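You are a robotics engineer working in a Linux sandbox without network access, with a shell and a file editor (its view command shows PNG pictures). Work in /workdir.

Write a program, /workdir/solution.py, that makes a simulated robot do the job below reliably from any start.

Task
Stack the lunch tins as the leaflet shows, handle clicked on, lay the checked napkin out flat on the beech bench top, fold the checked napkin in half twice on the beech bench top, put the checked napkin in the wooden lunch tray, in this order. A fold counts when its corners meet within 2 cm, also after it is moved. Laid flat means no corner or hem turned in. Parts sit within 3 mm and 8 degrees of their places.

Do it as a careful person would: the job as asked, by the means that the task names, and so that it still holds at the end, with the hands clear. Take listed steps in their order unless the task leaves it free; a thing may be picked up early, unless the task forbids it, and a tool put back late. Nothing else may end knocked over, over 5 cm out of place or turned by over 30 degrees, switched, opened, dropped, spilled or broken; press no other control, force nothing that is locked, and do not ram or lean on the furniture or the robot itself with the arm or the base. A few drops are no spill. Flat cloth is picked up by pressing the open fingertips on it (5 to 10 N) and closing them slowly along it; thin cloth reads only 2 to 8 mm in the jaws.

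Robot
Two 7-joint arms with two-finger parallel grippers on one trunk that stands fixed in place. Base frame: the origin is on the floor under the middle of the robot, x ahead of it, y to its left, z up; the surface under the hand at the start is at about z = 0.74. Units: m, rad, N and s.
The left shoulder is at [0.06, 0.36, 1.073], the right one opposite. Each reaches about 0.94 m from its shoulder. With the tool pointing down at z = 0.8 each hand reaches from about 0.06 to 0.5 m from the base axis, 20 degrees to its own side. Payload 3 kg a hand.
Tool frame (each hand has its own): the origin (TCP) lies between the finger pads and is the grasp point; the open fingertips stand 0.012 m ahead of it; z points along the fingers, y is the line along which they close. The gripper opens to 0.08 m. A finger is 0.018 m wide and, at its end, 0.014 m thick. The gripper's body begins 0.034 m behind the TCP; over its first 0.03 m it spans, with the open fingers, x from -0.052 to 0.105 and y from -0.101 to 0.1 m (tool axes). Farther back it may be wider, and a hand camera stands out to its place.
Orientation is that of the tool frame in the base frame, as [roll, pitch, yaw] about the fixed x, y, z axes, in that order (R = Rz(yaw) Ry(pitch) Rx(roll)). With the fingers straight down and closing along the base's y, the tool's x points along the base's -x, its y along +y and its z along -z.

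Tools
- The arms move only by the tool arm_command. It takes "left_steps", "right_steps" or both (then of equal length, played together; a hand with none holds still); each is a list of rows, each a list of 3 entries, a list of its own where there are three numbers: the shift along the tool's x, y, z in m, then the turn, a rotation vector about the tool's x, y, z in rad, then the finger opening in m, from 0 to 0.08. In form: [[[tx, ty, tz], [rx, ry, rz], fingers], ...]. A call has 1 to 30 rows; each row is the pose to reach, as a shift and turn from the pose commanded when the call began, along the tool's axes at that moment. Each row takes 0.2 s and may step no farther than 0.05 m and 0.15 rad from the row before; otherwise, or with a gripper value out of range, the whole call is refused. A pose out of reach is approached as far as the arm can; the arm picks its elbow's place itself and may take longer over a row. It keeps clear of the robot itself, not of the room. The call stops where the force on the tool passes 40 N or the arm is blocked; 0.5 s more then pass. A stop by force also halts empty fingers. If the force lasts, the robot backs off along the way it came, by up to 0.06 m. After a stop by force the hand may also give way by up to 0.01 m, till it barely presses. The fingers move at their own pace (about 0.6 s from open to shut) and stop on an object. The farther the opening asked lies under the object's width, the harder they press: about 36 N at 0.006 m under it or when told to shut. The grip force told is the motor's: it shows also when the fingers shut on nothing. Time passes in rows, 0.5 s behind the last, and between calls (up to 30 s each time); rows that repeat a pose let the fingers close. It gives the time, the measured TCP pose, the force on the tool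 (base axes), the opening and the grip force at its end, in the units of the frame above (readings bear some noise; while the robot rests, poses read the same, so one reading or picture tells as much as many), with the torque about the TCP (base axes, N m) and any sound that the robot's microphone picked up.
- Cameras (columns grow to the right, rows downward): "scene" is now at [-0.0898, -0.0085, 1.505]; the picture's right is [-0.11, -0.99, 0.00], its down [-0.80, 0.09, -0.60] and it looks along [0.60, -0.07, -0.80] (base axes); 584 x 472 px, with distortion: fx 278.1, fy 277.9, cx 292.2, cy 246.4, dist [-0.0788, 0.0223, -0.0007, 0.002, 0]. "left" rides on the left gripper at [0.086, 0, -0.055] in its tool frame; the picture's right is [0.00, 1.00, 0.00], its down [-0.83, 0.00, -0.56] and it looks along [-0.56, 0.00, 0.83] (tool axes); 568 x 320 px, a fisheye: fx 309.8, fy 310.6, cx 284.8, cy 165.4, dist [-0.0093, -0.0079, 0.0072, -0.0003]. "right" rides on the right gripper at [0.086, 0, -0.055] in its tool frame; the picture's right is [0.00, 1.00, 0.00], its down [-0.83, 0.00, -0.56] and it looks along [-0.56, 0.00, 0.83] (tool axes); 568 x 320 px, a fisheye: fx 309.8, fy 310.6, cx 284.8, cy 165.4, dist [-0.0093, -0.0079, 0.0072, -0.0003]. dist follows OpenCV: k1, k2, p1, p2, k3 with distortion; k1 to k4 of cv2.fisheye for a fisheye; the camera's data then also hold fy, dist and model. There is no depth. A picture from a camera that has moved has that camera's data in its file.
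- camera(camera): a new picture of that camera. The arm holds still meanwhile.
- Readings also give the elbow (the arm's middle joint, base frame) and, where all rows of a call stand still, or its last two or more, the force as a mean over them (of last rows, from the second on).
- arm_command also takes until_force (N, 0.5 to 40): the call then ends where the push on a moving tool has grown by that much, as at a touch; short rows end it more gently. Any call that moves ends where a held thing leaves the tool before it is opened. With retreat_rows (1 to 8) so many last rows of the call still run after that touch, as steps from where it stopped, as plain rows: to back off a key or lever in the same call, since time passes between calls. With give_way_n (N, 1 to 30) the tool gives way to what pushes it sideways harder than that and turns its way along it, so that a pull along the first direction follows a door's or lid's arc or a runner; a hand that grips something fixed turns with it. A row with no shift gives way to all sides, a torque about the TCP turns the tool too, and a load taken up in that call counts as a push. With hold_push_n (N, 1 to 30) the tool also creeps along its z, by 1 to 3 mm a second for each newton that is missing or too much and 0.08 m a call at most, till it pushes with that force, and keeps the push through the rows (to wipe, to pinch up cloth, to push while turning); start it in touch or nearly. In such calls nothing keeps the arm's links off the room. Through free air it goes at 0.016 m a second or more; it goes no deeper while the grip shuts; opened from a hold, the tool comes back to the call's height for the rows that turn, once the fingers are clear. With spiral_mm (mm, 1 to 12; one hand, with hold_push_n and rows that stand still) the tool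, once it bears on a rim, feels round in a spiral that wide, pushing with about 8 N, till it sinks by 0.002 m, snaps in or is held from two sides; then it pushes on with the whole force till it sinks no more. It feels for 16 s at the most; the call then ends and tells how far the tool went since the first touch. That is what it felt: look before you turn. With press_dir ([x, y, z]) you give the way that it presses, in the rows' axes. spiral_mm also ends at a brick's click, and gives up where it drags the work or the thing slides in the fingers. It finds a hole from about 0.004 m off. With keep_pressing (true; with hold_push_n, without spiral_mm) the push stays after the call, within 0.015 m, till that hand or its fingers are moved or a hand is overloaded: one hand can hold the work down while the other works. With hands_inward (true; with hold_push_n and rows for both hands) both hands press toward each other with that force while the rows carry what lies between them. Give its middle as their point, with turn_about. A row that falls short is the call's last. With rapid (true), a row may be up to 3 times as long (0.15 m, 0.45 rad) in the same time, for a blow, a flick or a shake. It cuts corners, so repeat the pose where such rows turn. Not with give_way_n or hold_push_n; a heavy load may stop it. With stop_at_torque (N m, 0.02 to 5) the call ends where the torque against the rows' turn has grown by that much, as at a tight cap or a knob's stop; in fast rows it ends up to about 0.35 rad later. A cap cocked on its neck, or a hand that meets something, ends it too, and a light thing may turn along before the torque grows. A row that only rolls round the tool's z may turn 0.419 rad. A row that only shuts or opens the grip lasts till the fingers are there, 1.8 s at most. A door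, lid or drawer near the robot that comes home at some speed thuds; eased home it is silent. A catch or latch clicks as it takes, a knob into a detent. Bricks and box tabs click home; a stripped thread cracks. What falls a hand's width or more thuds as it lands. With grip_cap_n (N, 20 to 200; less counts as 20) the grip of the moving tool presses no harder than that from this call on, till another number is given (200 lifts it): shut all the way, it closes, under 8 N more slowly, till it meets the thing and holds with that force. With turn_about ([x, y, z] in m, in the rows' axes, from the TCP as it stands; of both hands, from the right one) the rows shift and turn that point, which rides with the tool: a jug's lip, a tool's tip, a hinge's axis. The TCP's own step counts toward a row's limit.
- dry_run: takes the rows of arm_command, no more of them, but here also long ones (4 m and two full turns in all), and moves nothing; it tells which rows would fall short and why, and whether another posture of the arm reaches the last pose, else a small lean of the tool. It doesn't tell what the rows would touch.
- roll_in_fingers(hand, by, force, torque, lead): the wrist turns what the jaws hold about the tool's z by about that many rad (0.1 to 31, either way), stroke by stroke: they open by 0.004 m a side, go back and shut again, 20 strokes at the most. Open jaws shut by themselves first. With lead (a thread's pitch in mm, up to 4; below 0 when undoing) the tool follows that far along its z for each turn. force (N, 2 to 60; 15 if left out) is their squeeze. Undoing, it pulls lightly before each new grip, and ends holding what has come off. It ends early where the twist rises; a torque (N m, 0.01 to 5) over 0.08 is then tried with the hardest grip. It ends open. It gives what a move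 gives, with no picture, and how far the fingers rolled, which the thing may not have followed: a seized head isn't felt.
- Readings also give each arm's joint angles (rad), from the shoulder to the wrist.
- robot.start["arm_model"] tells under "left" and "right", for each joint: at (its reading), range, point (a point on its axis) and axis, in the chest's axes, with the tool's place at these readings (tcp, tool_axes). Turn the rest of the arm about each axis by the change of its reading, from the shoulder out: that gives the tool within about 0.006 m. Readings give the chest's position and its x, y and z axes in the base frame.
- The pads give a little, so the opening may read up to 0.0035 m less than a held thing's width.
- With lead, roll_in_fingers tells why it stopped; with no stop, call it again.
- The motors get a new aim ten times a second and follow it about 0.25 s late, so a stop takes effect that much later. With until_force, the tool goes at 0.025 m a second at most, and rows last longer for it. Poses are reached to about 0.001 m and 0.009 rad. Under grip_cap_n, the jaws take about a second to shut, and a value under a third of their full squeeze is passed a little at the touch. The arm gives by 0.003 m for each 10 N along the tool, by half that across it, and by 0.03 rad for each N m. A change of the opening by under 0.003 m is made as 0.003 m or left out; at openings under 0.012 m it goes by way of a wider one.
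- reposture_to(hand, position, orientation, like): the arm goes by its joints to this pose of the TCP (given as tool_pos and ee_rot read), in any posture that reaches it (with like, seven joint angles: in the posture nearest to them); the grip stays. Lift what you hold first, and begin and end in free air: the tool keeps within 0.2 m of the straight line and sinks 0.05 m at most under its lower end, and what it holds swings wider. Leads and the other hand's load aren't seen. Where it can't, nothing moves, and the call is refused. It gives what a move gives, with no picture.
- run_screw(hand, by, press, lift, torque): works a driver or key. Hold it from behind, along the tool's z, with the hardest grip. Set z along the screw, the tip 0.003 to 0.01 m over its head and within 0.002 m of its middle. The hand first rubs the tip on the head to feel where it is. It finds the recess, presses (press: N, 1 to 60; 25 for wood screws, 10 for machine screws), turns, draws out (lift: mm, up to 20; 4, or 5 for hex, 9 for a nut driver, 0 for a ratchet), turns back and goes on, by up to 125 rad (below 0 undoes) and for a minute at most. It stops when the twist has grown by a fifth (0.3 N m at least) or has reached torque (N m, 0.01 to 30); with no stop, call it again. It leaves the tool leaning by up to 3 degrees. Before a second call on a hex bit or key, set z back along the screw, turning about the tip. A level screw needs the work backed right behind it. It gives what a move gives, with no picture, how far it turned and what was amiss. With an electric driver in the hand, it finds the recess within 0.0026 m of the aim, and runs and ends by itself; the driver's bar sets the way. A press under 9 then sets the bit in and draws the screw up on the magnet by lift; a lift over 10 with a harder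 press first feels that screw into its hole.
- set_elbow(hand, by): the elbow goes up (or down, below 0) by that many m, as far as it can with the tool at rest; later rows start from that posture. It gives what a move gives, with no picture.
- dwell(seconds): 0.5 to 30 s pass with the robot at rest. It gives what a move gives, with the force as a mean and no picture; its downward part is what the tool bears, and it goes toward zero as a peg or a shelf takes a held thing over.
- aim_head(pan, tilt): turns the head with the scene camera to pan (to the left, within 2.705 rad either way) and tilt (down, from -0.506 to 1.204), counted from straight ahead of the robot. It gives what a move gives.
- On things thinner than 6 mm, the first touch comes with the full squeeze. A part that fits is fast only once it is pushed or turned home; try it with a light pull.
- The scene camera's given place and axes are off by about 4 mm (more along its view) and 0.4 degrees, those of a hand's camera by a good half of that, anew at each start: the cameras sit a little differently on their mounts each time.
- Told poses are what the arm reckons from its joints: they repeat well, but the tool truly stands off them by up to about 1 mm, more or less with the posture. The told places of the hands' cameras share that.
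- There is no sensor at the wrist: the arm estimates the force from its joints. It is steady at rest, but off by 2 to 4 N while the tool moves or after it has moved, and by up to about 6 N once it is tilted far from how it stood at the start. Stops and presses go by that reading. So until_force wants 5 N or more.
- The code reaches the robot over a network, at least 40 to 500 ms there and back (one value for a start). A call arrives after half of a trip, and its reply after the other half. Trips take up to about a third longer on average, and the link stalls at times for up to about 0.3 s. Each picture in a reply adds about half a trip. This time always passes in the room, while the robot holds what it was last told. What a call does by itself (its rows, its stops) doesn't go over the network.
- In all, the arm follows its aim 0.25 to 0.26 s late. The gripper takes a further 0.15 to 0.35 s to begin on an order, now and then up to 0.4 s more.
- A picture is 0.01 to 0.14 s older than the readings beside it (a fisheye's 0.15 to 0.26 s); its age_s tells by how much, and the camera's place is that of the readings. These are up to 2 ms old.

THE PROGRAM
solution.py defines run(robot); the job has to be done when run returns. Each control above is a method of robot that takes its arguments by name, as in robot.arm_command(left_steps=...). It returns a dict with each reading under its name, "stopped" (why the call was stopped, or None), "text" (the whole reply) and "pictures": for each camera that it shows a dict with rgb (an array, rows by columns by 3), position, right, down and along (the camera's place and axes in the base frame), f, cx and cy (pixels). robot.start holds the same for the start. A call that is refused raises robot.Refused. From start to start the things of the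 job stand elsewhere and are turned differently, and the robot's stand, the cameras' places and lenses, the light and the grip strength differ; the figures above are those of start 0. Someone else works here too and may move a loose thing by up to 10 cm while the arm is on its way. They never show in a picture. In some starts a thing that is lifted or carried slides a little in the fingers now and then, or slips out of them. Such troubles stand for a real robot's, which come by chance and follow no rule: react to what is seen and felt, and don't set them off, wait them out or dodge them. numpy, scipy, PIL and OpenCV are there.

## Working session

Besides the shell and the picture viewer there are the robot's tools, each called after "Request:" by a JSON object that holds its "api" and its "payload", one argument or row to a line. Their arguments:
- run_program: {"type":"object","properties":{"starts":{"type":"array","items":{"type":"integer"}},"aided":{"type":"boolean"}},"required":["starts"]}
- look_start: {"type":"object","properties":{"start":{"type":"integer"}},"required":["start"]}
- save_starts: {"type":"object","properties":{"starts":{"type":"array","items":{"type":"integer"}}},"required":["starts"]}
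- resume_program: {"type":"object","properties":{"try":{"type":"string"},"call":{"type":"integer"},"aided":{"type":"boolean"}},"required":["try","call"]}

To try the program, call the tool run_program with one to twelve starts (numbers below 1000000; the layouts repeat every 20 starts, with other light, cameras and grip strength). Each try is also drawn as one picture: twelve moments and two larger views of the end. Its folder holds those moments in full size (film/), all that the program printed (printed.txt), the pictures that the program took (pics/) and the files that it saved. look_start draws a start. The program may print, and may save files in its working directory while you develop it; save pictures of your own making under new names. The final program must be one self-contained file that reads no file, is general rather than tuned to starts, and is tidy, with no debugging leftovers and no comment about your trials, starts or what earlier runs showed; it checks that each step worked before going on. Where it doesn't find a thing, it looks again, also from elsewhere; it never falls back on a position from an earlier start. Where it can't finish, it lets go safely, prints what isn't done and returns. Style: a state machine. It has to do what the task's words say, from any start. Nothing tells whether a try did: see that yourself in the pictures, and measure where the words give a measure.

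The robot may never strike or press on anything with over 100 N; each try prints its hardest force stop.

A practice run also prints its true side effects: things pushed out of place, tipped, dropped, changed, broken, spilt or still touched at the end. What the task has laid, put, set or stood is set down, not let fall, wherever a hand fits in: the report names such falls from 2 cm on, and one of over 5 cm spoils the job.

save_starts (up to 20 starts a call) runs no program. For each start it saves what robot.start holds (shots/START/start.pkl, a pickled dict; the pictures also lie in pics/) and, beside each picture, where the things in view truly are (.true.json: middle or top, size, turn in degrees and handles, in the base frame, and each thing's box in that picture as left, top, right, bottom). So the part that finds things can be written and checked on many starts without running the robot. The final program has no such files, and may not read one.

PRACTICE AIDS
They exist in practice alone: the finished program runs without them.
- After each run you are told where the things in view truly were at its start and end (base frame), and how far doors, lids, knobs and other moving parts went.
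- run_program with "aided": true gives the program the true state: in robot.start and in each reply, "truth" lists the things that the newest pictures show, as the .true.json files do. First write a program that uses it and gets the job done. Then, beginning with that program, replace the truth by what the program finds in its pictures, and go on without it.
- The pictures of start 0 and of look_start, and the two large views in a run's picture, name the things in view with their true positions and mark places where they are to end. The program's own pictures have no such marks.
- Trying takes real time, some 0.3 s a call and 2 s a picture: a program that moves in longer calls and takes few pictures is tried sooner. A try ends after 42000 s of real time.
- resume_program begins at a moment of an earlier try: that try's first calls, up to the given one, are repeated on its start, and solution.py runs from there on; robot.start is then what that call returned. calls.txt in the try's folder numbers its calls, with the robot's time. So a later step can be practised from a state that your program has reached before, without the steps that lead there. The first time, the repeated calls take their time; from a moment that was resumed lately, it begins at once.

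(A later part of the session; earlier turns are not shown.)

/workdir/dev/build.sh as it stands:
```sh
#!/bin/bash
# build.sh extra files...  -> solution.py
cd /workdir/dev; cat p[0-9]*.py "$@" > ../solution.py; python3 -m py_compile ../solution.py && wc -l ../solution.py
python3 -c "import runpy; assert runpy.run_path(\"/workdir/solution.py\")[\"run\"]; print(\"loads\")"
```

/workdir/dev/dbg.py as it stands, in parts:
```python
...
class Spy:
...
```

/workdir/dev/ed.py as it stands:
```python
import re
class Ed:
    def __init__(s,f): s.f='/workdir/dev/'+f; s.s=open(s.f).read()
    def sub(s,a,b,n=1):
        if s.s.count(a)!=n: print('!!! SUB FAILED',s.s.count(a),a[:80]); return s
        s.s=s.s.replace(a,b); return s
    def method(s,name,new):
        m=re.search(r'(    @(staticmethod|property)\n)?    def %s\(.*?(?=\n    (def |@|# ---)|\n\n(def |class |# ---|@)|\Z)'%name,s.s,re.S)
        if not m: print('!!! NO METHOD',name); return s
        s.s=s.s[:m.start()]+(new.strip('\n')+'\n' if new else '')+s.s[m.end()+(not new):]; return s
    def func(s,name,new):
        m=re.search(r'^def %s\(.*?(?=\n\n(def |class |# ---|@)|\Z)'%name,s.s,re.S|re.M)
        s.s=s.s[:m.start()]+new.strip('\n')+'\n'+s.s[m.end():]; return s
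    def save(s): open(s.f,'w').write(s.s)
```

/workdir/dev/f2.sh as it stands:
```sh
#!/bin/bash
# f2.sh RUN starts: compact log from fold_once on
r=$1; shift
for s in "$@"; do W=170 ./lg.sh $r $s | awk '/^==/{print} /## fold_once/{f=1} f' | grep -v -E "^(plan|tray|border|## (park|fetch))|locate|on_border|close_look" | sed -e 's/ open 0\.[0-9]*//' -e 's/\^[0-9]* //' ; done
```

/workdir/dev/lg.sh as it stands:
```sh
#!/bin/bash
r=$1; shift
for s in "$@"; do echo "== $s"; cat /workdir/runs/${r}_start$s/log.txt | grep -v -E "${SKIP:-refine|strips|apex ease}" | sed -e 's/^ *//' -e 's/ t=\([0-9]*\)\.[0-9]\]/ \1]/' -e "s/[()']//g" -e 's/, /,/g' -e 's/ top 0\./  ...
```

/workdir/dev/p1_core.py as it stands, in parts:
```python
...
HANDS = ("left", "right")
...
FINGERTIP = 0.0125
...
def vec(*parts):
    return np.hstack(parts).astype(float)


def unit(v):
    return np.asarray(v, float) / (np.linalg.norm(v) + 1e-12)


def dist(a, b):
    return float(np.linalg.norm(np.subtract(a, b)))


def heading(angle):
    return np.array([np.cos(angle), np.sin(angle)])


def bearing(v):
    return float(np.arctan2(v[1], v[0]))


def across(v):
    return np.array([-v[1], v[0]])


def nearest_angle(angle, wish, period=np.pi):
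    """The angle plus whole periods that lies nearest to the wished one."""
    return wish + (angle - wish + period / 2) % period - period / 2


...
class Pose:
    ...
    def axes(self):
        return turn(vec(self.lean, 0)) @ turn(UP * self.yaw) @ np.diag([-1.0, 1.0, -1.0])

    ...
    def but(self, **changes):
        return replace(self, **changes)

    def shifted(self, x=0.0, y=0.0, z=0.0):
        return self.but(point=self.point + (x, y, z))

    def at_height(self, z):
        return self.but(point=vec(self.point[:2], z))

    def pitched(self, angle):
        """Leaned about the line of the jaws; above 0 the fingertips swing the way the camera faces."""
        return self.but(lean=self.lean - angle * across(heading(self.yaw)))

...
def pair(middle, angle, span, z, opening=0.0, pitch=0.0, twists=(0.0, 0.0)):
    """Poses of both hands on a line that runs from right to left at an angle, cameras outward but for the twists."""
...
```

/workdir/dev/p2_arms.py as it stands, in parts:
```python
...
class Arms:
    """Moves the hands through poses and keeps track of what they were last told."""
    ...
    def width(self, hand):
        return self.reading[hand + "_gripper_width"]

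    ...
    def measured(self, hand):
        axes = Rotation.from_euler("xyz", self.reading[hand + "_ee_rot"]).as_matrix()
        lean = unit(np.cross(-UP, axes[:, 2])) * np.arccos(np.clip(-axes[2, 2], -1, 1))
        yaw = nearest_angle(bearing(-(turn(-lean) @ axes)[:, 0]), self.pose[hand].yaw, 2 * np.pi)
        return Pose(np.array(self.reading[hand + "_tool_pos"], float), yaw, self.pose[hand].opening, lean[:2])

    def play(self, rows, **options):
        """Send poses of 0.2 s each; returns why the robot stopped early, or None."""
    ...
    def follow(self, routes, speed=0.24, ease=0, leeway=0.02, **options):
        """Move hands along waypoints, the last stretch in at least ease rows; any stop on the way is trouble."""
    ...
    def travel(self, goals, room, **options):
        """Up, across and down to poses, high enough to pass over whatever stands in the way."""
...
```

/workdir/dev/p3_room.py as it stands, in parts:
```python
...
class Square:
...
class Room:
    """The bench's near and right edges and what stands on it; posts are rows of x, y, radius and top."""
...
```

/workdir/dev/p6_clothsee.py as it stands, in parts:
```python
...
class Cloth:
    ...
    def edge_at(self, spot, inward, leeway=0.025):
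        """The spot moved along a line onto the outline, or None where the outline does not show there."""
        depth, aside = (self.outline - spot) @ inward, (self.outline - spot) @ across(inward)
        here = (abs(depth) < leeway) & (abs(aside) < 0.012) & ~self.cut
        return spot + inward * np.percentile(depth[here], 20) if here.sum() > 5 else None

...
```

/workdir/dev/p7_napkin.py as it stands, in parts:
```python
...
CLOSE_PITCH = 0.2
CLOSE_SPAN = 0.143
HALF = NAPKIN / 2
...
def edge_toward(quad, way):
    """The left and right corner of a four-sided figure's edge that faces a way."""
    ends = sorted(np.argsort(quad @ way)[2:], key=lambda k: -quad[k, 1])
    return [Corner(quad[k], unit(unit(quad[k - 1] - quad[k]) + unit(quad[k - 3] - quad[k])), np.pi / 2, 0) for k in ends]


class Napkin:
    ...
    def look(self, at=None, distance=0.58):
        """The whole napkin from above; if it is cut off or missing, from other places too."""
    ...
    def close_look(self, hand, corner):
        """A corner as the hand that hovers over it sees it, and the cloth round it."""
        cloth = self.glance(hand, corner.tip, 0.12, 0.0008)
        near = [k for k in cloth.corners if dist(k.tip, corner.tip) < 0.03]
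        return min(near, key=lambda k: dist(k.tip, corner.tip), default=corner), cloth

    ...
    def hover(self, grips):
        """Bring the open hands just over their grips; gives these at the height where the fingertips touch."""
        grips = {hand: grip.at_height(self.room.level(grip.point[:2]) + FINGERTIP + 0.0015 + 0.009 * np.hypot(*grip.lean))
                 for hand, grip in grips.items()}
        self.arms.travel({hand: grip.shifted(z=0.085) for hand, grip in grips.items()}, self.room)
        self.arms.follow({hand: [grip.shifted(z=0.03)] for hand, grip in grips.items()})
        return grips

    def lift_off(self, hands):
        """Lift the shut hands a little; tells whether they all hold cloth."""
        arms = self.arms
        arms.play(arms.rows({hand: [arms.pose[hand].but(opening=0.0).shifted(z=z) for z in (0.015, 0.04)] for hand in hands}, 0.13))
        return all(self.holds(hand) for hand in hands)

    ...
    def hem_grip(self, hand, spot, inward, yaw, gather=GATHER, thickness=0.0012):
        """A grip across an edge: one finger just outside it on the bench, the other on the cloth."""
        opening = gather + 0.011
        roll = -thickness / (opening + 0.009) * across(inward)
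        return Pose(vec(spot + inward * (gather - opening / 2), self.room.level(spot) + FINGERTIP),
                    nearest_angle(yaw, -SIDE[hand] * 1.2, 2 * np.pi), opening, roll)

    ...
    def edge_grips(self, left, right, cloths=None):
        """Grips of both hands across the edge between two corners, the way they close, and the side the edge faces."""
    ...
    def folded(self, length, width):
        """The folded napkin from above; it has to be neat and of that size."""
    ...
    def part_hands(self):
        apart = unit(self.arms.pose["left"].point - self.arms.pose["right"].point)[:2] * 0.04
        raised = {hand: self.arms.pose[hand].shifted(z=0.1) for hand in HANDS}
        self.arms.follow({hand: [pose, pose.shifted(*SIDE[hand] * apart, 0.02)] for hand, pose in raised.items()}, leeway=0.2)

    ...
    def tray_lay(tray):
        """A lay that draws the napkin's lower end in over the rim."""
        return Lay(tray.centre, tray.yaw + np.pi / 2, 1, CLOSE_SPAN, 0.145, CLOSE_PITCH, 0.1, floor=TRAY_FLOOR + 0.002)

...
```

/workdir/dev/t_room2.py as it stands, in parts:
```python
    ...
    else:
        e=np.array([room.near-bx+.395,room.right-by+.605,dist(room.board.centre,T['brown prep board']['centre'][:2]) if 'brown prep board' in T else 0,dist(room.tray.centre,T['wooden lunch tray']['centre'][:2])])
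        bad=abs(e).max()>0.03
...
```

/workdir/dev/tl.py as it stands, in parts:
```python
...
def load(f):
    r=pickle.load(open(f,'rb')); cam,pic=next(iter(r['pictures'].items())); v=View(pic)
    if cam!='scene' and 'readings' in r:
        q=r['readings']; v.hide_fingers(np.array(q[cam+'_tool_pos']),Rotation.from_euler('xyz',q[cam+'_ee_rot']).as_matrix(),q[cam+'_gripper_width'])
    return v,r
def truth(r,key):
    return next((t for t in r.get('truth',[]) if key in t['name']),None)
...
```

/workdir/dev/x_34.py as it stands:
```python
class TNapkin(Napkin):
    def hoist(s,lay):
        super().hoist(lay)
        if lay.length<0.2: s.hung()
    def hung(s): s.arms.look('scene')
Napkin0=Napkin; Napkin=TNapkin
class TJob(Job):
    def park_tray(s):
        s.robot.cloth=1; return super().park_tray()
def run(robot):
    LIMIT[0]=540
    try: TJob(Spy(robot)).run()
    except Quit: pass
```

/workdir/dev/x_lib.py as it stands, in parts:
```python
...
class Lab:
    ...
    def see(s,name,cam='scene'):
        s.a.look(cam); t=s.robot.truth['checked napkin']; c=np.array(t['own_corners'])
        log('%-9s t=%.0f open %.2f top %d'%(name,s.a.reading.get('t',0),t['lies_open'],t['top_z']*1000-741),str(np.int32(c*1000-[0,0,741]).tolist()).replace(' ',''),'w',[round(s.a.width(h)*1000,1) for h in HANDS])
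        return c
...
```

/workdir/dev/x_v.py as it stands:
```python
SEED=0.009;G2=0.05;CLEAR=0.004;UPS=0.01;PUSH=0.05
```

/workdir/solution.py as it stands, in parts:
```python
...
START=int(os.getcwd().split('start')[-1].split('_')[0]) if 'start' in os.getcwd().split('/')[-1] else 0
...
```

```bash
cd /workdir/dev; ./f2.sh 054 110 9 116 117 118 123
```

```text
== 110
## fold_once 114.0
[57 t=127] press [l,2.2,13.5,12,r,2.2,13.9,9]
lifted [2.2,2.2]
[60 130] hung [[322,-80,6],[307,-63,13],[570,165,6],[581,144,7]] P23,23
[65 140] folded [[368,-146,0],[370,-143,0],[635,85,0],[634,83,0]] P2,3
folded [4,4,3,3] 1.0399
## fold_twice 140.5
hem left 0
[72 t=156] press [l,34.3,15.9,8,r,2.9,15.7,8]
jaws [4.1,2.9] left
lifted [4.1,2.9]
[76 162] spy [[432,-135,0],[435,-132,0],[620,25,0],[620,25,0]] P0,4
[78 166] hung [[759,22,5],[750,21,14],[759,23,11],[760,21,6]] S12
[84 177] folded [[655,51,1],[647,56,0],[654,52,2],[653,52,1]] S9
folded [8,5,6,5] 1.0811
## fill_tray 192.2
[94 196] folded [[655,51,1],[647,56,0],[654,52,2],[653,52,1]] S9
folded [8,4,6,5] 1.0821
[101 t=211] press [l,15.6,17.5,1,r,14.9,16.4,0]
[101 211] stopped in row 17 left hand: the held thing left the tool; the commanded pose is now the
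[102 t=213] press [l,14.4,16.6,9,r,11.8,15.8,9]
[103 213] tucked [[655,52,1],[647,57,1],[646,60,1],[653,53,2]] S12
lifted [13.7,2.6]
[105 214] tucked [[649,45,2],[642,50,1],[639,50,2],[648,45,3]] S11
[107 218] hung [[605,-336,0],[607,-299,1],[634,-291,18],[617,-341,0]] S56
[113 230] folded [[555,-377,40],[531,-297,15],[522,-285,5],[559,-395,44]] P18,18
folded [25,16,51,11] 1.242
TROUBLE the fold is not neat []
== 9
## fold_once 139.9
[73 t=153] press [l,1.9,13.8,12,r,1.9,13.3,10]
lifted [1.9,1.9]
[76 157] hung [[579,59,2],[826,-178,13],[832,-185,5],[571,48,6]] P12,14
[81 168] folded [[499,-34,10],[763,-260,1],[767,-266,3],[499,-38,8]] P4,7
folded [0,-1,4,1] 1.0114
## fold_twice 168.8
hem left -3
[88 t=184] press [l,34.9,15.7,8,r,1.9,15.0,10]
jaws [3.7,1.9] left
lifted [3.7,1.9]
[92 190] spy [[520,-95,11],[698,-253,3],[705,-256,3],[521,-100,8]] P5,7
[94 195] hung [[616,72,9],[639,79,18],[640,84,7],[627,73,11]] S26
[100 208] folded [[525,26,0],[524,25,6],[528,29,6],[530,24,0]] S8
folded [2,1,3,4] 1.0355
## fill_tray 226.7
[110 231] folded [[525,26,0],[524,25,6],[528,29,6],[530,24,0]] S8
folded [2,0,2,3] 1.0273
[117 t=250] press [l,11.7,15.2,0,r,11.1,16.5,2]
[117 249] stopped in row 20 right hand: the held thing left the tool; the commanded pose is now th
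[118 t=252] press [l,3.4,14.5,8,r,3.0,16.1,9]
[119 251] tucked [[529,23,0],[525,20,5],[532,25,6],[534,21,0]] S10
lifted [3.2,2.9]
[121 252] tucked [[524,14,0],[520,10,5],[527,15,6],[529,11,0]] S10
[123 256] hung [[664,-246,3],[670,-233,33],[683,-239,6],[672,-251,6]] S33
[129 268] folded [[583,-279,5],[566,-274,5],[581,-276,12],[584,-283,6]] S20
folded [0,-2,15,7] 1.0553
== 116
## fold_once 158.0
[73 t=171] press [l,2.0,13.6,7,r,2.1,13.4,10]
lifted [2.0,2.1]
[76 176] hung [[844,-175,7],[835,-180,6],[588,60,3],[600,73,10]] P10,19
[81 188] folded [[751,-259,7],[749,-264,0],[512,-1,0],[510,-2,5]] P5,8
folded [0,2,3,1] 1.0232
## fold_twice 188.2
hem left -5
[88 t=204] press [l,34.2,15.7,8,r,2.7,15.4,2]
jaws [3.6,2.5] left
lifted [3.6,2.5]
[92 211] spy [[689,-237,7],[687,-237,0],[522,-64,0],[519,-66,5]] P6,7
[94 216] hung [[685,55,11],[675,47,8],[661,43,6],[648,38,11]] S40
[100 229] folded [[544,23,8],[539,20,0],[543,14,0],[536,14,0]] S14
folded [4,4,4,8] 1.0674
## fill_tray 246.5
[110 251] folded [[544,23,8],[539,20,0],[543,14,0],[536,14,0]] S14
folded [6,5,7,3] 1.0713
[117 t=270] press [l,12.7,14.5,8,r,3.2,15.6,9]
[118 t=271] press [l,12.7,14.5,7,r,3.2,15.8,8]
[119 270] tucked [[549,23,7],[545,20,0],[549,13,0],[544,13,0]] S13
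lifted [12.7,3.1]
[121 272] tucked [[539,19,9],[537,17,0],[542,12,0],[536,11,0]] S12
[123 276] hung [[661,-228,18],[653,-289,0],[639,-303,0],[631,-257,5]] S80
[129 288] folded [[555,-252,13],[587,-294,5],[587,-306,5],[566,-261,5]] S63
folded [11,2,10,9] 1.1084
GO ON
== 117
## fold_once 187.8
[97 t=202] press [l,1.9,13.9,11,r,2.2,14.0,9]
lifted [1.9,2.2]
[100 205] hung [[596,125,7],[821,-128,17],[833,-134,4],[602,116,8]] P10,18
[105 217] folded [[514,52,9],[747,-204,1],[759,-210,0],[521,49,8]] P7,13
folded [-2,0,12,4] 1.0312
## fold_twice 217.5
hem left -4
[112 t=233] press [l,36.3,16.2,8,r,3.1,15.7,6]
jaws [3.1,3.1] left
lifted [3.1,3.1]
[116 240] spy [[523,-10,9],[683,-197,1],[701,-214,4],[526,-10,9]] P3,24
[118 244] hung [[634,36,15],[652,15,14],[658,5,0],[639,31,14]] S41
[124 256] folded [[500,52,0],[526,28,0],[554,20,5],[507,49,0]] S62
folded [15,8,9,16] 1.1557
TROUBLE the fold is not neat []
== 118
## fold_once 114.4
[56 t=127] press [l,2.2,13.8,11,r,1.9,13.4,10]
lifted [1.9,1.9]
[59 131] hung [[812,-189,3],[805,-188,14],[543,38,12],[557,50,12]] P13,18
[64 142] folded [[740,-265,18],[735,-271,12],[471,-44,1],[472,-40,3]] P4,9
folded [-2,0,0,0] 0.9999
## fold_twice 142.3
hem left -2
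short {left: 0.02211969744391015,right: 0.011434328583316136} [left hand out of reach,approached as far as the arm can: row 1 row 1: the arm would meet the other arm; sho
[72 t=159] press [l,34.7,15.7,8,r,1.9,15.3,5]
jaws [13.0,1.9] left
lifted [13.0,1.9]
[76 165] spy [[683,-296,17],[679,-301,12],[489,-100,1],[488,-97,3]] P3,8
[78 170] hung [[726,28,0],[763,-224,9],[697,-68,5],[705,28,9]] P22,96
[84 182] folded [[648,-13,0],[762,-257,12],[714,-78,14],[621,-14,0]] P27,93
folded [94,14,92,13] 1.4356
TROUBLE the fold is not neat []
== 123
## fold_once 133.1
[73 t=146] press [l,2.0,13.5,11,r,2.0,13.8,9]
lifted [2.0,2.0]
[76 151] hung [[593,153,4],[822,-103,10],[824,-112,6],[597,152,10]] P7,10
[81 162] folded [[518,88,9],[754,-175,1],[757,-179,0],[519,82,6]] P5,6
folded [-2,-2,4,2] 1.01
## fold_twice 162.9
hem left -9
short {left: 0.031358150154667544,right: 0.011418909078201322} [left hand out of reach,approached as far as the arm can: row 1 row 1: joint 1,2 at its end 1 is at the sho
short {left: 0.020896745889163938,right: 0.011319076134394925} [left hand out of reach,approached as far as the arm can: row 1 row 1: joint 1,2 at its end 1 is at the sho
TROUBLE a hand fell short [left hand out of reach,approached as far as the arm can: row 1 row 1: joint 1,2 at its end 1 is at the shoulder; short by 0.021 m and 0.0 rad]
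```

```bash
cd /workdir/dev; cat t_raw.py; python3 t_raw.py 3 0.9 $(for s in 2 9 135 116; do ls ../runs/054_start$s/*close_look.pkl | tail -1; ls ../runs/054_start$s/*tucked.pkl; done); for s in 2 125 126 9 135 116 110 133; do grep "folded open" ../runs/054_start$s/log.txt | awk '{printf "%s ",$7}'; echo; done
```

```text
from tl import *
# usage: t_raw.py cols scale files(pkl)
ims=[]
for f in sys.argv[3:]:
    v,r=load(f); im=v.rgb[::-1,::-1,::-1] if v.fisheye else v.rgb[...,::-1]
    im=cv2.resize(im,None,fx=float(sys.argv[2]),fy=float(sys.argv[2]),interpolation=cv2.INTER_CUBIC); cv2.putText(im,f.split('start')[-1][:-4],(3,14),0,.5,(0,255,0)); ims.append(im)
sheet(ims,int(sys.argv[1]))
0.755 0.758 0.758 0.757 
0.753 0.756 0.756 0.764 
0.754 0.753 0.753 
0.756 0.761 0.761 0.766 
0.756 0.755 0.755 0.762 
0.755 0.768 0.768 0.767 
0.753 0.752 0.752 0.787 
0.750 0.755 0.755 
```

View /workdir/dev/a.png

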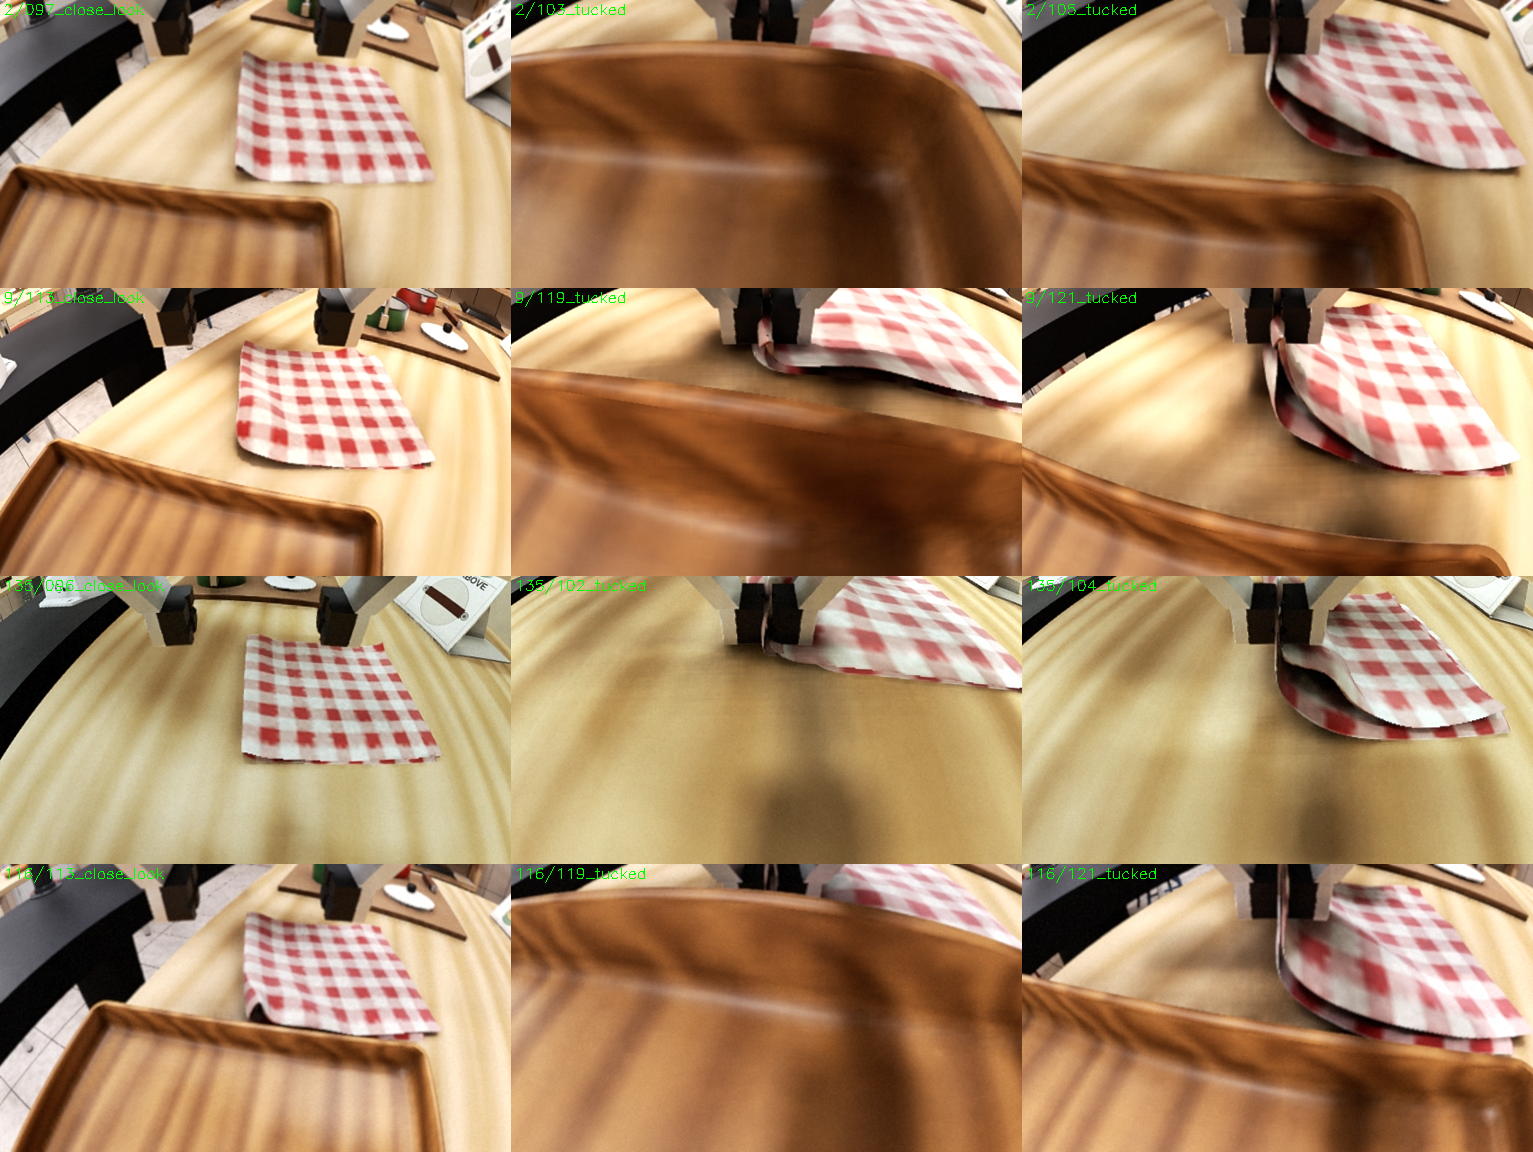

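```bash
cd /workdir/dev; cat > t_len.py <<'E'
from tl import *
run=sys.argv[1]
for s in sys.argv[2:]:
    fs=sorted(glob.glob('../runs/%s_start%s/*_hung.pkl'%(run,s))+glob.glob('../runs/%s_start%s/*_tucked.pkl'%(run,s)))[1:]
    for f in fs:
        v,r=load(f); t=truth(r,'napkin'); q=r['readings']
        if not t: continue
        L,R=np.array(q['left_tool_pos']),np.array(q['right_tool_pos']); A=Rotation.from_euler('xyz',q['left_ee_rot']).as_matrix()
        tip=L+A[:,2]*.0125; u=unit((L-R)[:2]); w=-across(u)
        c=np.array(t['own_corners'])-tip
        print(s,f.split('/')[-1][:-4],'tip z%d'%(tip[2]*1000-741),'len',np.int32(np.linalg.norm(c,axis=1)*1000),'out',np.int32(c[:,:2]@u*1000),'back',np.int32(c[:,:2]@w*1000),'z',np.int32((c[:,2]+tip[2])*1000-741),'jaws %.1f %.1f'%(q['left_gripper_width']*1000,q['right_gripper_width']*1000))
E
python3 t_len.py 054 2 125 9 135 116 110; python3 t_len.py 053 126 127 131 135 110; python3 t_crop.py 2>&1 | tail -1; cat t_crop.py
```

```text
2 078_hung tip z152 len [146 151 144 144] out [29 25 26 24] back [  8   2  -1 -18] z [10  4 11 12] jaws 3.8 2.7
2 103_tucked tip z3 len [149 155 145 141] out [ 9  7  9 15] back [148 155 145 140] z [3 1 2 0] jaws 3.8 3.0
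2 105_tucked tip z40 len [147 154 146 141] out [ 8  5  9 15] back [142 149 140 134] z [3 2 2 0] jaws 3.4 2.7
2 107_hung tip z162 len [157 162 158 162] out [ 3  0 12 10] back [ 18   8   9 -15] z [6 0 4 1] jaws 3.4 2.7
125 077_hung tip z152 len [145 146 147 147] out [24 18 18 20] back [ 14  14   6 -13] z [9 7 6 7] jaws 3.2 2.0
125 102_tucked tip z2 len [143 145 146 142] out [8 6 5 7] back [143 144 146 142] z [5 4 2 0] jaws 12.8 2.6
125 104_tucked tip z39 len [138 140 142 137] out [7 6 4 7] back [134 135 137 132] z [5 4 2 0] jaws 12.5 2.6
125 106_hung tip z162 len [141 143 163 163] out [  7   3 -17  -1] back [ 15  16   2 -17] z [22 20  0  0] jaws 12.5 2.6
9 094_hung tip z152 len [146 136 147 142] out [21 16 20 16] back [-14   9  12  -4] z [ 9 18  7 11] jaws 3.7 1.8
9 119_tucked tip z1 len [140 135 144 143] out [3 3 3 0] back [140 135 144 143] z [0 5 6 0] jaws 3.4 3.0
9 121_tucked tip z37 len [135 129 137 138] out [ 0  0  0 -4] back [130 125 133 133] z [0 5 6 0] jaws 3.2 2.9
9 123_hung tip z162 len [160 129 157 157] out [ -8   1  -8 -16] back [-6  3 13  0] z [ 3 33  6  6] jaws 3.0 2.9
135 077_hung tip z151 len [146 144 150 147] out [31 22 27 24] back [ 20  15  -5 -11] z [10 10  4  7] jaws 3.7 3.3
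135 102_tucked tip z2 len [142 141 145 140] out [19 17 18 19] back [140 140 144 139] z [13 11  0  0] jaws 13.7 2.6
135 104_tucked tip z39 len [119 122 138 133] out [30 23 23 25] back [111 116 130 125] z [10 10  0  0] jaws 3.0 2.6
135 106_hung tip z161 len [141 145 161 162] out [18  6 11 11] back [ 21  19   7 -25] z [23 17  0  1] jaws 3.0 2.6
116 094_hung tip z152 len [145 146 147 143] out [28 23 23 21] back [ 23  11  -3 -16] z [11  8  6 11] jaws 3.6 2.5
116 119_tucked tip z1 len [145 140 141 136] out [ 1  0 -7 -5] back [145 140 141 136] z [7 0 0 0] jaws 12.7 3.2
116 121_tucked tip z37 len [137 137 139 134] out [ 0  0 -7 -5] back [134 131 134 128] z [9 0 0 0] jaws 12.7 3.1
116 123_hung tip z161 len [143 171 177 160] out [  1 -57 -67 -21] back [  8 -12 -28 -27] z [18  0  0  5] jaws 12.7 3.1
110 078_hung tip z153 len [152 143 146 151] out [33 30 34 32] back [ -2 -11  -3  -1] z [ 5 14 11  6] jaws 4.1 2.9
110 103_tucked tip z3 len [148 140 139 146] out [21 25 27 22] back [147 138 137 145] z [1 1 1 2] jaws 14.4 11.8
110 105_tucked tip z39 len [148 141 138 146] out [14 18 17 14] back [142 134 131 141] z [2 1 2 3] jaws 13.7 2.6
110 107_hung tip z163 len [169 163 145 169] out [-37   0   6 -42] back [-22 -19   7 -10] z [ 0  1 18  0] jaws 13.7 2.9
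126 141_hung tip z179 len [146 147 149 148] out [36 31 33 35] back [  2   0  -9 -22] z [37 35 34 37] jaws 4.0 2.9
126 170_hung tip z175 len [151 154 154 153] out [-24  19  27  21] back [ 17  27  15 -33] z [27 25 24 27] jaws 4.2 3.3
127 162_hung tip z181 len [144 140 150 149] out [35 27 33 30] back [-7  3  0 -4] z [41 43 34 35] jaws 3.7 3.1
127 191_hung tip z175 len [142 126 142 140] out [26 18 24 30] back [-1 19 17 15] z [35 51 36 39] jaws 3.7 3.1
131 158_hung tip z179 len [145 143 148 144] out [34 26 33 32] back [ 17  15  -2 -12] z [39 39 35 39] jaws 4.0 3.3
131 187_hung tip z173 len [157 156 163 149] out [21 18 16  1] back [  0   0  -7 -23] z [18 18 11 26] jaws 4.2 3.3
135 141_hung tip z178 len [141 145 148 146] out [26 11 24 24] back [  6   5 -16 -28] z [40 34 33 37] jaws 3.3 1.9
135 170_hung tip z178 len [147 148 152 138] out [-30  -6   3   7] back [26 29 21 -7] z [36 33 27 40] jaws 3.0 3.7
110 141_hung tip z178 len [138 136 149 145] out [45 16 25 26] back [  4   4 -11 -18] z [48 43 32 37] jaws 3.4 1.9
110 170_hung tip z175 len [136 127 138 128] out [17 -5 21  9] back [ 23  16  12 -13] z [42 49 39 48] jaws 2.9 2.6
ValueError: not enough values to unpack (expected 4, got 0)
from tl import *
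# usage: t_crop.py cols scale x0 x1 y0 y1 files(pkl): crops of upright hand pictures
ims=[]; x0,x1,y0,y1=map(int,sys.argv[3:7])
for f in sys.argv[7:]:
    v,r=load(f); im=(v.rgb[::-1,::-1,::-1] if v.fisheye else v.rgb[...,::-1])[y0:y1,x0:x1]
    im=cv2.resize(im,None,fx=float(sys.argv[2]),fy=float(sys.argv[2]),interpolation=cv2.INTER_CUBIC); cv2.putText(im,f.split('start')[-1][:-4],(3,14),0,.5,(0,255,0)); ims.append(im)
sheet(ims,int(sys.argv[1]))
```

```bash
cd /workdir/dev; python3 t_crop.py 4 1.7 180 400 30 230 $(for s in 2 9 135 116 125 126 110; do ls ../runs/054_start$s/*close_look.pkl | tail -2; done)
```

```text
(no output)
```

View /workdir/dev/a.png

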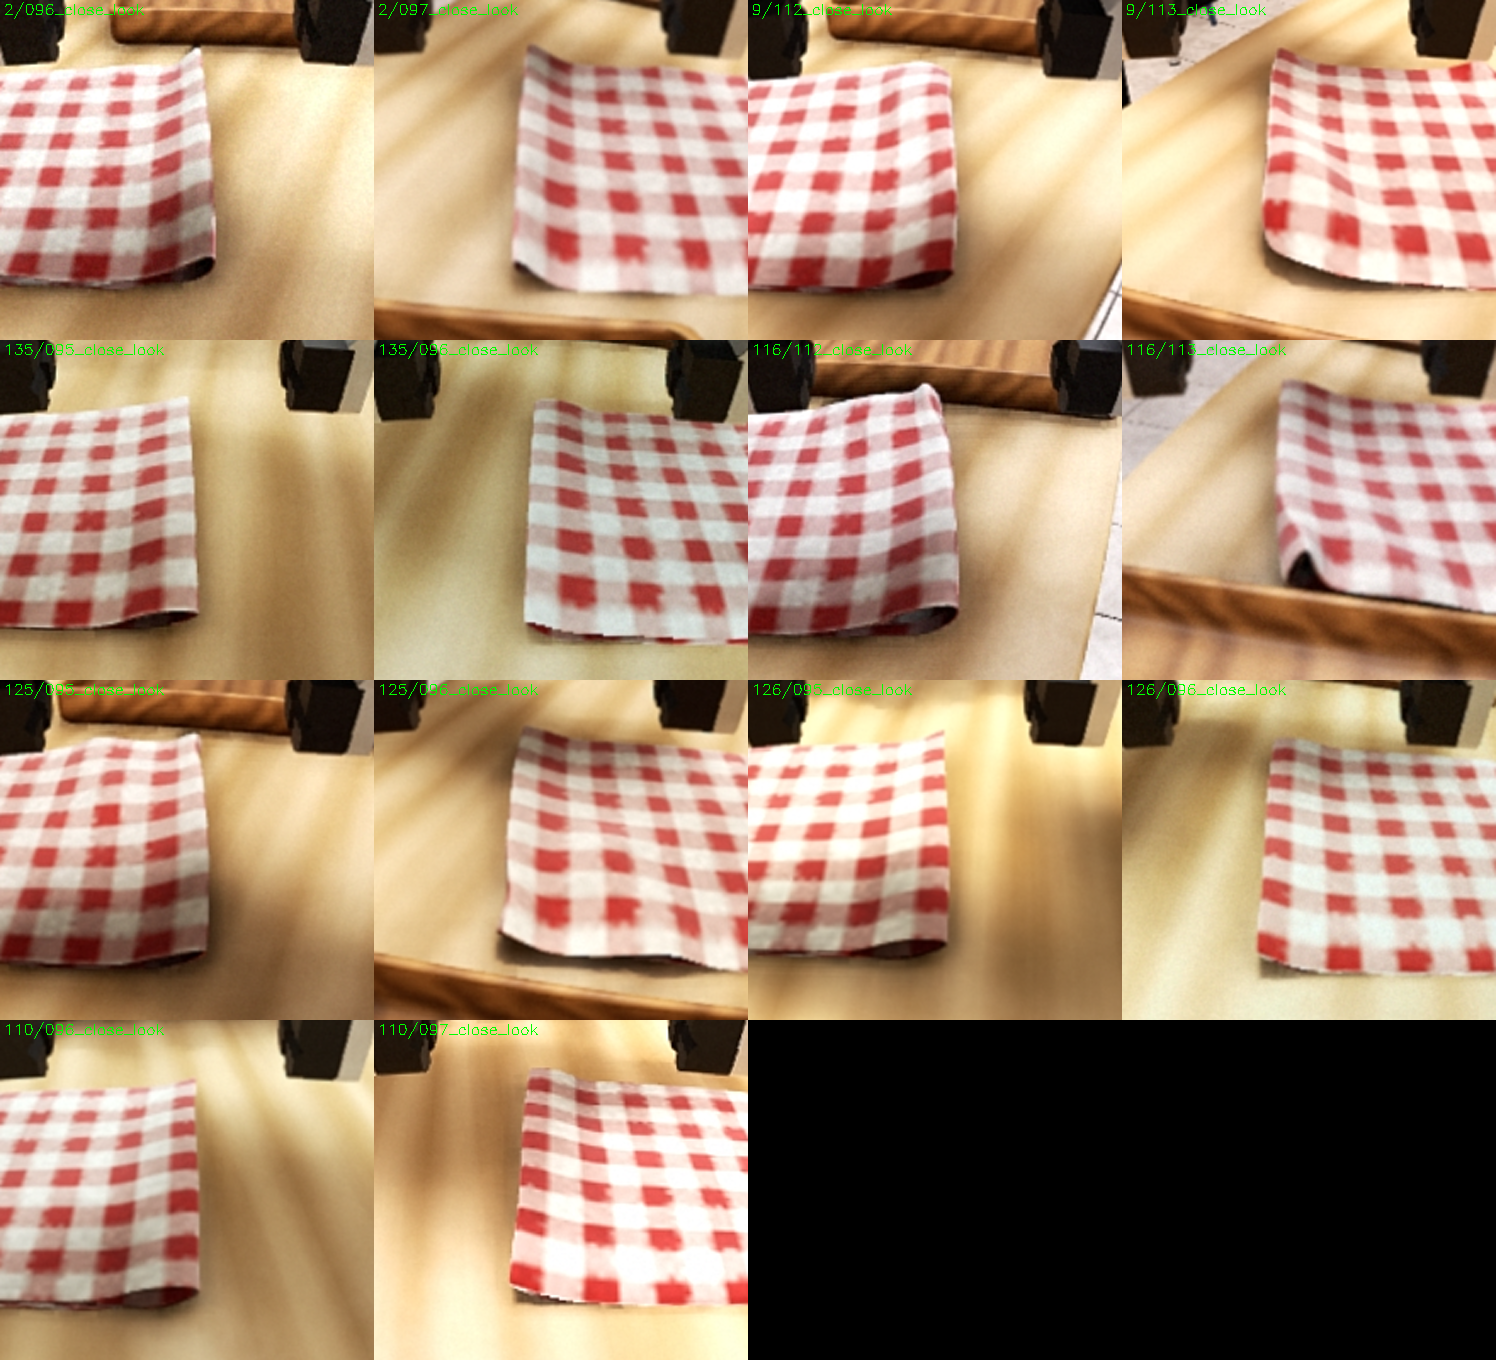

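```bash
cd /workdir/dev; cat > x_55.py <<'E'
class XN(Napkin0):
    def report(s,tag,cam='scene'):
        s.arms.look(cam); t=s.arms.robot.truth['checked napkin']; m=s.arms.measured('left'); r=s.arms.measured('right')
        tip=m.point+m.axes[:,2]*FINGERTIP; u=unit((m.point-r.point)[:2]); c=np.array(t['own_corners']); d=c-tip
        S=max(dist(a,b) for a,b in combinations(c,2))
        print(tag,'S%d'%(S*1000),'len',np.int32(np.linalg.norm(d,axis=1)*1000),'out',np.int32(d[:,:2]@u*1000),'back',np.int32(d[:,:2]@-across(u)*1000),'z',np.int32(c[:,2]*1000-741),'jaws %.1f %.1f'%(s.arms.width('left')*1000,s.arms.width('right')*1000))
    def grips(s,V):
        s.folded(HALF,HALF); left,right=edge_toward(s.quad,vec(-1,0))
        grips=s.edge_grips(left,right)[0]
        s.arms.travel({h:g.shifted(*-0.05*heading(g.yaw),0.12) for h,g in grips.items()},s.room)
        corners,cloths=zip(s.close_look('left',left),s.close_look('right',right)); left,right=corners; cloths=dict(zip(HANDS,cloths))
        edge=unit(right.tip-left.tip); inward=across(edge)*np.sign(across(edge)@(left.inward+right.inward)); grips={}
        for h,pose in pair((left.tip+right.tip)/2,bearing(-edge),V.get('span',CLOSE_SPAN),0).items():
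            spot=cloths[h].edge_at(pose.point[:2],inward)
            grips[h]=s.hem_grip(h,pose.point[:2] if spot is None else spot,inward,pose.yaw,V['g'],V['roll']).pitched(V.get('pitch',CLOSE_PITCH))
        return grips,inward
    def tuck(s,V):
        arms=s.arms; grips,inward=s.grips(V); grips=s.hover(grips)
        arms.follow({h:[g.shifted(z=0.011),g] for h,g in grips.items()},ease=3)
        wide=grips['left'].opening
        if V.get('spy'):
            arms.play({h:[g]*4 for h,g in grips.items()},hold_push_n=V['f']); s.report('pinned','left'); grips=dict(arms.pose)
        ops=wide*np.array(V.get('ops',(.8,.6,.4,.2,0,0,0,0,0)))
        rows={h:[g]*4+[g.but(opening=o).shifted(*inward*V.get('k',1)*(wide-max(b,0.003))/2) for o,b in zip(ops,(wide,*ops))] for h,g in grips.items()}
        st=arms.play(rows,hold_push_n=V['f'],grip_cap_n=V.get('cap',25))
        if st: print(st[:60])
        if max(map(arms.width,HANDS))>0.006: print('again'); arms.play({h:[arms.pose[h].but(opening=0.0)]*3 for h in HANDS},hold_push_n=V['f'])
        s.report('tucked','left')
        s.lift_off(HANDS); s.report('lifted','left')
    def carry(s):
        lay=s.tray_lay(s.room.tray)
        s.arms.follow({h:[s.arms.pose[h].at_height(0.94)] for h in HANDS},leeway=.05); s.report('hung')
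        s.lay(lay); s.part_hands(); s.look(distance=.35); s.report('END','right')
def setup(robot):
    robot=Spy(robot); arms=Arms(robot); arms.look('scene'); T=robot.truth; b=T['brown prep board']; t=T['wooden lunch tray']
    room=Room(0.2,-0.75,Square(vec(b['centre'][:2]),np.radians(b['yaw']),.16),Square(vec(t['centre'][:2]),nearest_angle(np.radians(t['yaw']),0,np.pi/2),.125),np.array([[2.,2,.01,.8]]))
    n=XN(arms,room); n.last_seen=vec(T['checked napkin']['centre'][:2]); return n
def run(robot):
    n=setup(robot); n.tuck(V); n.carry()
E
cat > v.sh <<'E'
#!/bin/bash
echo "V=dict($1)" > /workdir/dev/x_v.py; /workdir/dev/build.sh dbg.py x_34.py ${2:-x_55.py} x_v.py | tail -1
E
chmod +x v.sh; ./v.sh "g=.022,roll=.0022,f=8,spy=1"; sed -n '88,95p' ../runs/054_start125/calls.txt | cut -c1-100; sed -n '88,96p' ../runs/054_start135/calls.txt | cut -c1-100
```

```text
loads
88 194.8 s arm_command
89 196.7 s arm_command
90 198.9 s arm_command
91 200.7 s arm_command
92 205.4 s arm_command
93 205.7 s camera
94 210.8 s arm_command
95 211.1 s camera
88 170.3 s arm_command
89 171.6 s arm_command
90 173.0 s arm_command
91 174.6 s arm_command
92 179.0 s arm_command
93 179.1 s camera
94 183.9 s arm_command
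95 183.9 s camera
96 184.0 s camera
```

Request:
{"api": "resume_program", "payload": {
  "try": "054_start135",
  "call": 93,
  "aided": true
}}

```text
start 135: the program crashed; ended at 179 s after 1 calls; force stops 0; side effects: none; picture: runs/055_start135/film.png
truly, at the start (base frame, m): green lunch carrier middle [0.38, 0.333, 0.831], turned -92.0 degrees; yellow enamel tin middle [0.361, 0.497, 0.774], turned -92.0 degrees; red enamel tin middle [0.491, 0.493, 0.774], turned -92.0 degrees; white enamel lid middle [0.51, 0.328, 0.767], turned -92.0 degrees; wooden carrier handle middle [0.588, 0.482, 0.76], turned -92.0 degrees; checked napkin middle [0.49, 0.019, 0.77], its own corners [[0.524, 0.001, 0.741], [0.477, -0.106, 0.741], [0.551, 0.015, 0.786], [0.416, 0.156, 0.768]], 20% lying open; beech bench top top [0.63, 0.02, 0.74], turned -90.0 degrees; lunch tray top [0.432, -0.259, 0.745], turned -76.0 degrees; brown prep board middle [0.453, 0.412, 0.746], turned -92.0 degrees; lunch tins leaflet middle [0.822, 0.376, 0.873], turned -81.0 degrees; wooden lunch tray middle [0.432, -0.259, 0.755], turned -76.0 degrees
truly, at the end (base frame, m): green lunch carrier middle [0.38, 0.333, 0.831], turned -92.0 degrees; yellow enamel tin middle [0.361, 0.497, 0.774], turned -92.0 degrees; red enamel tin middle [0.491, 0.493, 0.774], turned -92.0 degrees; white enamel lid middle [0.51, 0.328, 0.767], turned -92.0 degrees; wooden carrier handle middle [0.588, 0.482, 0.76], turned -92.0 degrees; checked napkin middle [0.554, 0.033, 0.742], its own corners [[0.63, 0.125, 0.755], [0.628, 0.122, 0.752], [0.632, 0.121, 0.741], [0.627, 0.122, 0.741]], 27% lying open; beech bench top top [0.63, 0.02, 0.74], turned -90.0 degrees; lunch tray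 top [0.434, -0.391, 0.745], turned -79.0 degrees; brown prep board middle [0.453, 0.412, 0.746], turned -92.0 degrees
Traceback (most recent call last):
  File "solution.py", line 2114, in run
    n=setup(robot); n.tuck(V); n.carry()
  File "solution.py", line 2110, in setup
    robot=Spy(robot); arms=Arms(robot); arms.look('scene'); T=robot.truth; b=T['brown prep board']; t=T['wooden lunch tray']
                                                                                                      ~^^^^^^^^^^^^^^^^^^^^^
KeyError: 'wooden lunch tray'
```

```bash
cd /workdir; ls -d runs/055*
```

```text
runs/055_start135
```

```bash
cd /workdir; ls -l --time-style=full-iso runs/055_start135 | cut -c30-; ls -l --time-style=full-iso solution.py | cut -c30-; cd dev; python3 - <<'E'
from ed import Ed
e=Ed('x_55.py')
e.sub("b=T['brown prep board']; t=T['wooden lunch tray']","b=dict(centre=[.45,.5],yaw=0); t=TRAYS[START]")
e.sub("Square(vec(t['centre'][:2]),nearest_angle(np.radians(t['yaw']),0,np.pi/2),.125)","Square(vec(t[:2]),np.radians(t[2]+90),.125)")
e.sub("def setup(robot):","TRAYS={135:(.434,-.391,-79),125:(.468,-.384,-78),9:(.51,-.367,-70),126:(.451,-.398,-79),2:(.51,-.366,-70),110:(.435,-.364,-90),133:(.435,-.365,-90),116:(.48,-.333,-78)}\ndef setup(robot):")
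e.sub("arms.look('scene'); T=robot.truth","T=robot.truth")
e.save()
E
./v.sh "g=.022,roll=.0022,f=8,spy=1"; python3 - <<'E'
import pickle,glob
r=pickle.load(open(glob.glob('/workdir/runs/054_start135/093_*.pkl')[0],'rb')); print([t['name'] for t in r['truth']])
E
```

```text
767 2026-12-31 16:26:29.081011944 +0000 001_setup.pkl
997 1970-01-01 00:00:00.000000000 +0000 calls.txt
096 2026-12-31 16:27:07.097752282 +0000 film
412 1970-01-01 00:00:00.000000000 +0000 film.png
096 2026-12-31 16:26:29.031953559 +0000 pics
655 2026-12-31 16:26:29.097750679 +0000 printed.txt
021 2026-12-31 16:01:02.242785365 +0000 solution.py
21 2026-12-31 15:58:56.629680981 +0000 solution.py
loads
['green lunch carrier', 'yellow enamel tin', 'red enamel tin', 'white enamel lid', 'wooden carrier handle', 'checked napkin', 'beech bench top', 'lunch tray', 'brown prep board']
```

Request:
{"api": "resume_program", "payload": {
  "try": "054_start135",
  "call": 93,
  "aided": true
}}

```text
start 135: the program ran to its end; ended at 214 s after 24 calls; force stops 0; side effects: none; picture: runs/056_start135/film.png
truly, at the start (base frame, m): green lunch carrier middle [0.38, 0.333, 0.831], turned -92.0 degrees; yellow enamel tin middle [0.361, 0.497, 0.774], turned -92.0 degrees; red enamel tin middle [0.491, 0.493, 0.774], turned -92.0 degrees; white enamel lid middle [0.51, 0.328, 0.767], turned -92.0 degrees; wooden carrier handle middle [0.588, 0.482, 0.76], turned -92.0 degrees; checked napkin middle [0.49, 0.019, 0.77], its own corners [[0.524, 0.001, 0.741], [0.477, -0.106, 0.741], [0.551, 0.015, 0.786], [0.416, 0.156, 0.768]], 20% lying open; beech bench top top [0.63, 0.02, 0.74], turned -90.0 degrees; lunch tray top [0.432, -0.259, 0.745], turned -76.0 degrees; brown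 prep board middle [0.453, 0.412, 0.746], turned -92.0 degrees; lunch tins leaflet middle [0.822, 0.376, 0.873], turned -81.0 degrees; wooden lunch tray middle [0.432, -0.259, 0.755], turned -76.0 degrees
truly, at the end (base frame, m): green lunch carrier middle [0.38, 0.333, 0.831], turned -92.0 degrees; yellow enamel tin middle [0.361, 0.497, 0.774], turned -92.0 degrees; red enamel tin middle [0.491, 0.493, 0.774], turned -92.0 degrees; white enamel lid middle [0.51, 0.328, 0.767], turned -92.0 degrees; wooden carrier handle middle [0.588, 0.482, 0.76], turned -92.0 degrees; checked napkin middle [0.449, -0.383, 0.748], its own corners [[0.445, -0.295, 0.75], [0.514, -0.29, 0.76], [0.519, -0.284, 0.747], [0.516, -0.287, 0.746]], 27% lying open; beech bench top top [0.63, 0.02, 0.74], turned -90.0 degrees; lunch tray top [0.434, -0.391, 0.745], turned -79.0 degrees; wooden lunch tray middle [0.434, -0.391, 0.755], turned -79.0 degrees; oblong dish middle [0.66, -0.41, 0.75], turned -90.0 degrees; olive soap middle [0.74, -0.41, 0.754], turned -90.0 degrees; brown prep board middle [0.453, 0.412, 0.746], turned -92.0 degrees
pinned S14 len [168 165 170 165] out [21 18 17 18] back [166 164 169 164] z [14 11  0  0] jaws 32.6 32.9
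tucked S14 len [153 152 156 151] out [22 19 18 19] back [151 151 155 150] z [13 10  0  0] jaws 4.1 3.3
lifted S14 len [146 146 152 147] out [22 19 18 19] back [142 142 146 141] z [13 10  0  0] jaws 4.1 3.3
hung S27 len [161 159 165 162] out [20 12 17 13] back [21 17 -2 -5] z [28 29 22 25] jaws 4.1 3.3
END S74 len [616 609 612 615] out [-515 -511 -506 -508] back [-16  53  58  55] z [ 9 19  6  5] jaws 79.5 79.9
```

```bash
cd /workdir; ls -d runs/056*
```

```text
runs/056_start135
```

```bash
cd /workdir/dev; ls ../runs/056_start135 ../runs/056_start135/film; cat ../runs/056_start135/calls.txt | tail -26 | tr '\n' ';'; python3 t_raw.py 3 0.9 $(ls ../runs/056_start135/*report.pkl | head -4) $(ls ../runs/056_start135/*carry.pkl)
```

```text
../runs/056_start135:
002_folded.pkl
004_close_look.pkl
005_close_look.pkl
010_report.pkl
012_report.pkl
014_report.pkl
016_report.pkl
023_carry.pkl
024_report.pkl
calls.txt
film
film.png
log.txt
pics
printed.txt
solution.py

../runs/056_start135/film:
00_179s.png
01_179s.png
02_190s.png
03_190s.png
04_190s.png
05_198s.png
06_198s.png
07_209s.png
08_209s.png
09_209s.png
10_214s.png
11_214s.png
92 179.0 s arm_command;93 179.1 s camera;94 181.0 s arm_command;95 181.0 s camera;96 185.3 s arm_command;97 185.4 s camera;98 185.5 s camera;99 187.1 s arm_command;100 188.2 s arm_command;101 189.6 s arm_command;102 190.9 s arm_command;103 191.0 s camera;104 195.1 s arm_command;105 195.2 s camera;106 196.2 s arm_command;107 196.2 s camera;108 197.6 s arm_command;109 197.7 s camera;110 201.7 s arm_command;111 204.8 s arm_command;112 206.3 s arm_command;113 207.5 s arm_command;114 208.8 s arm_command;115 213.2 s arm_command;116 213.3 s camera;117 213.4 s camera;
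```

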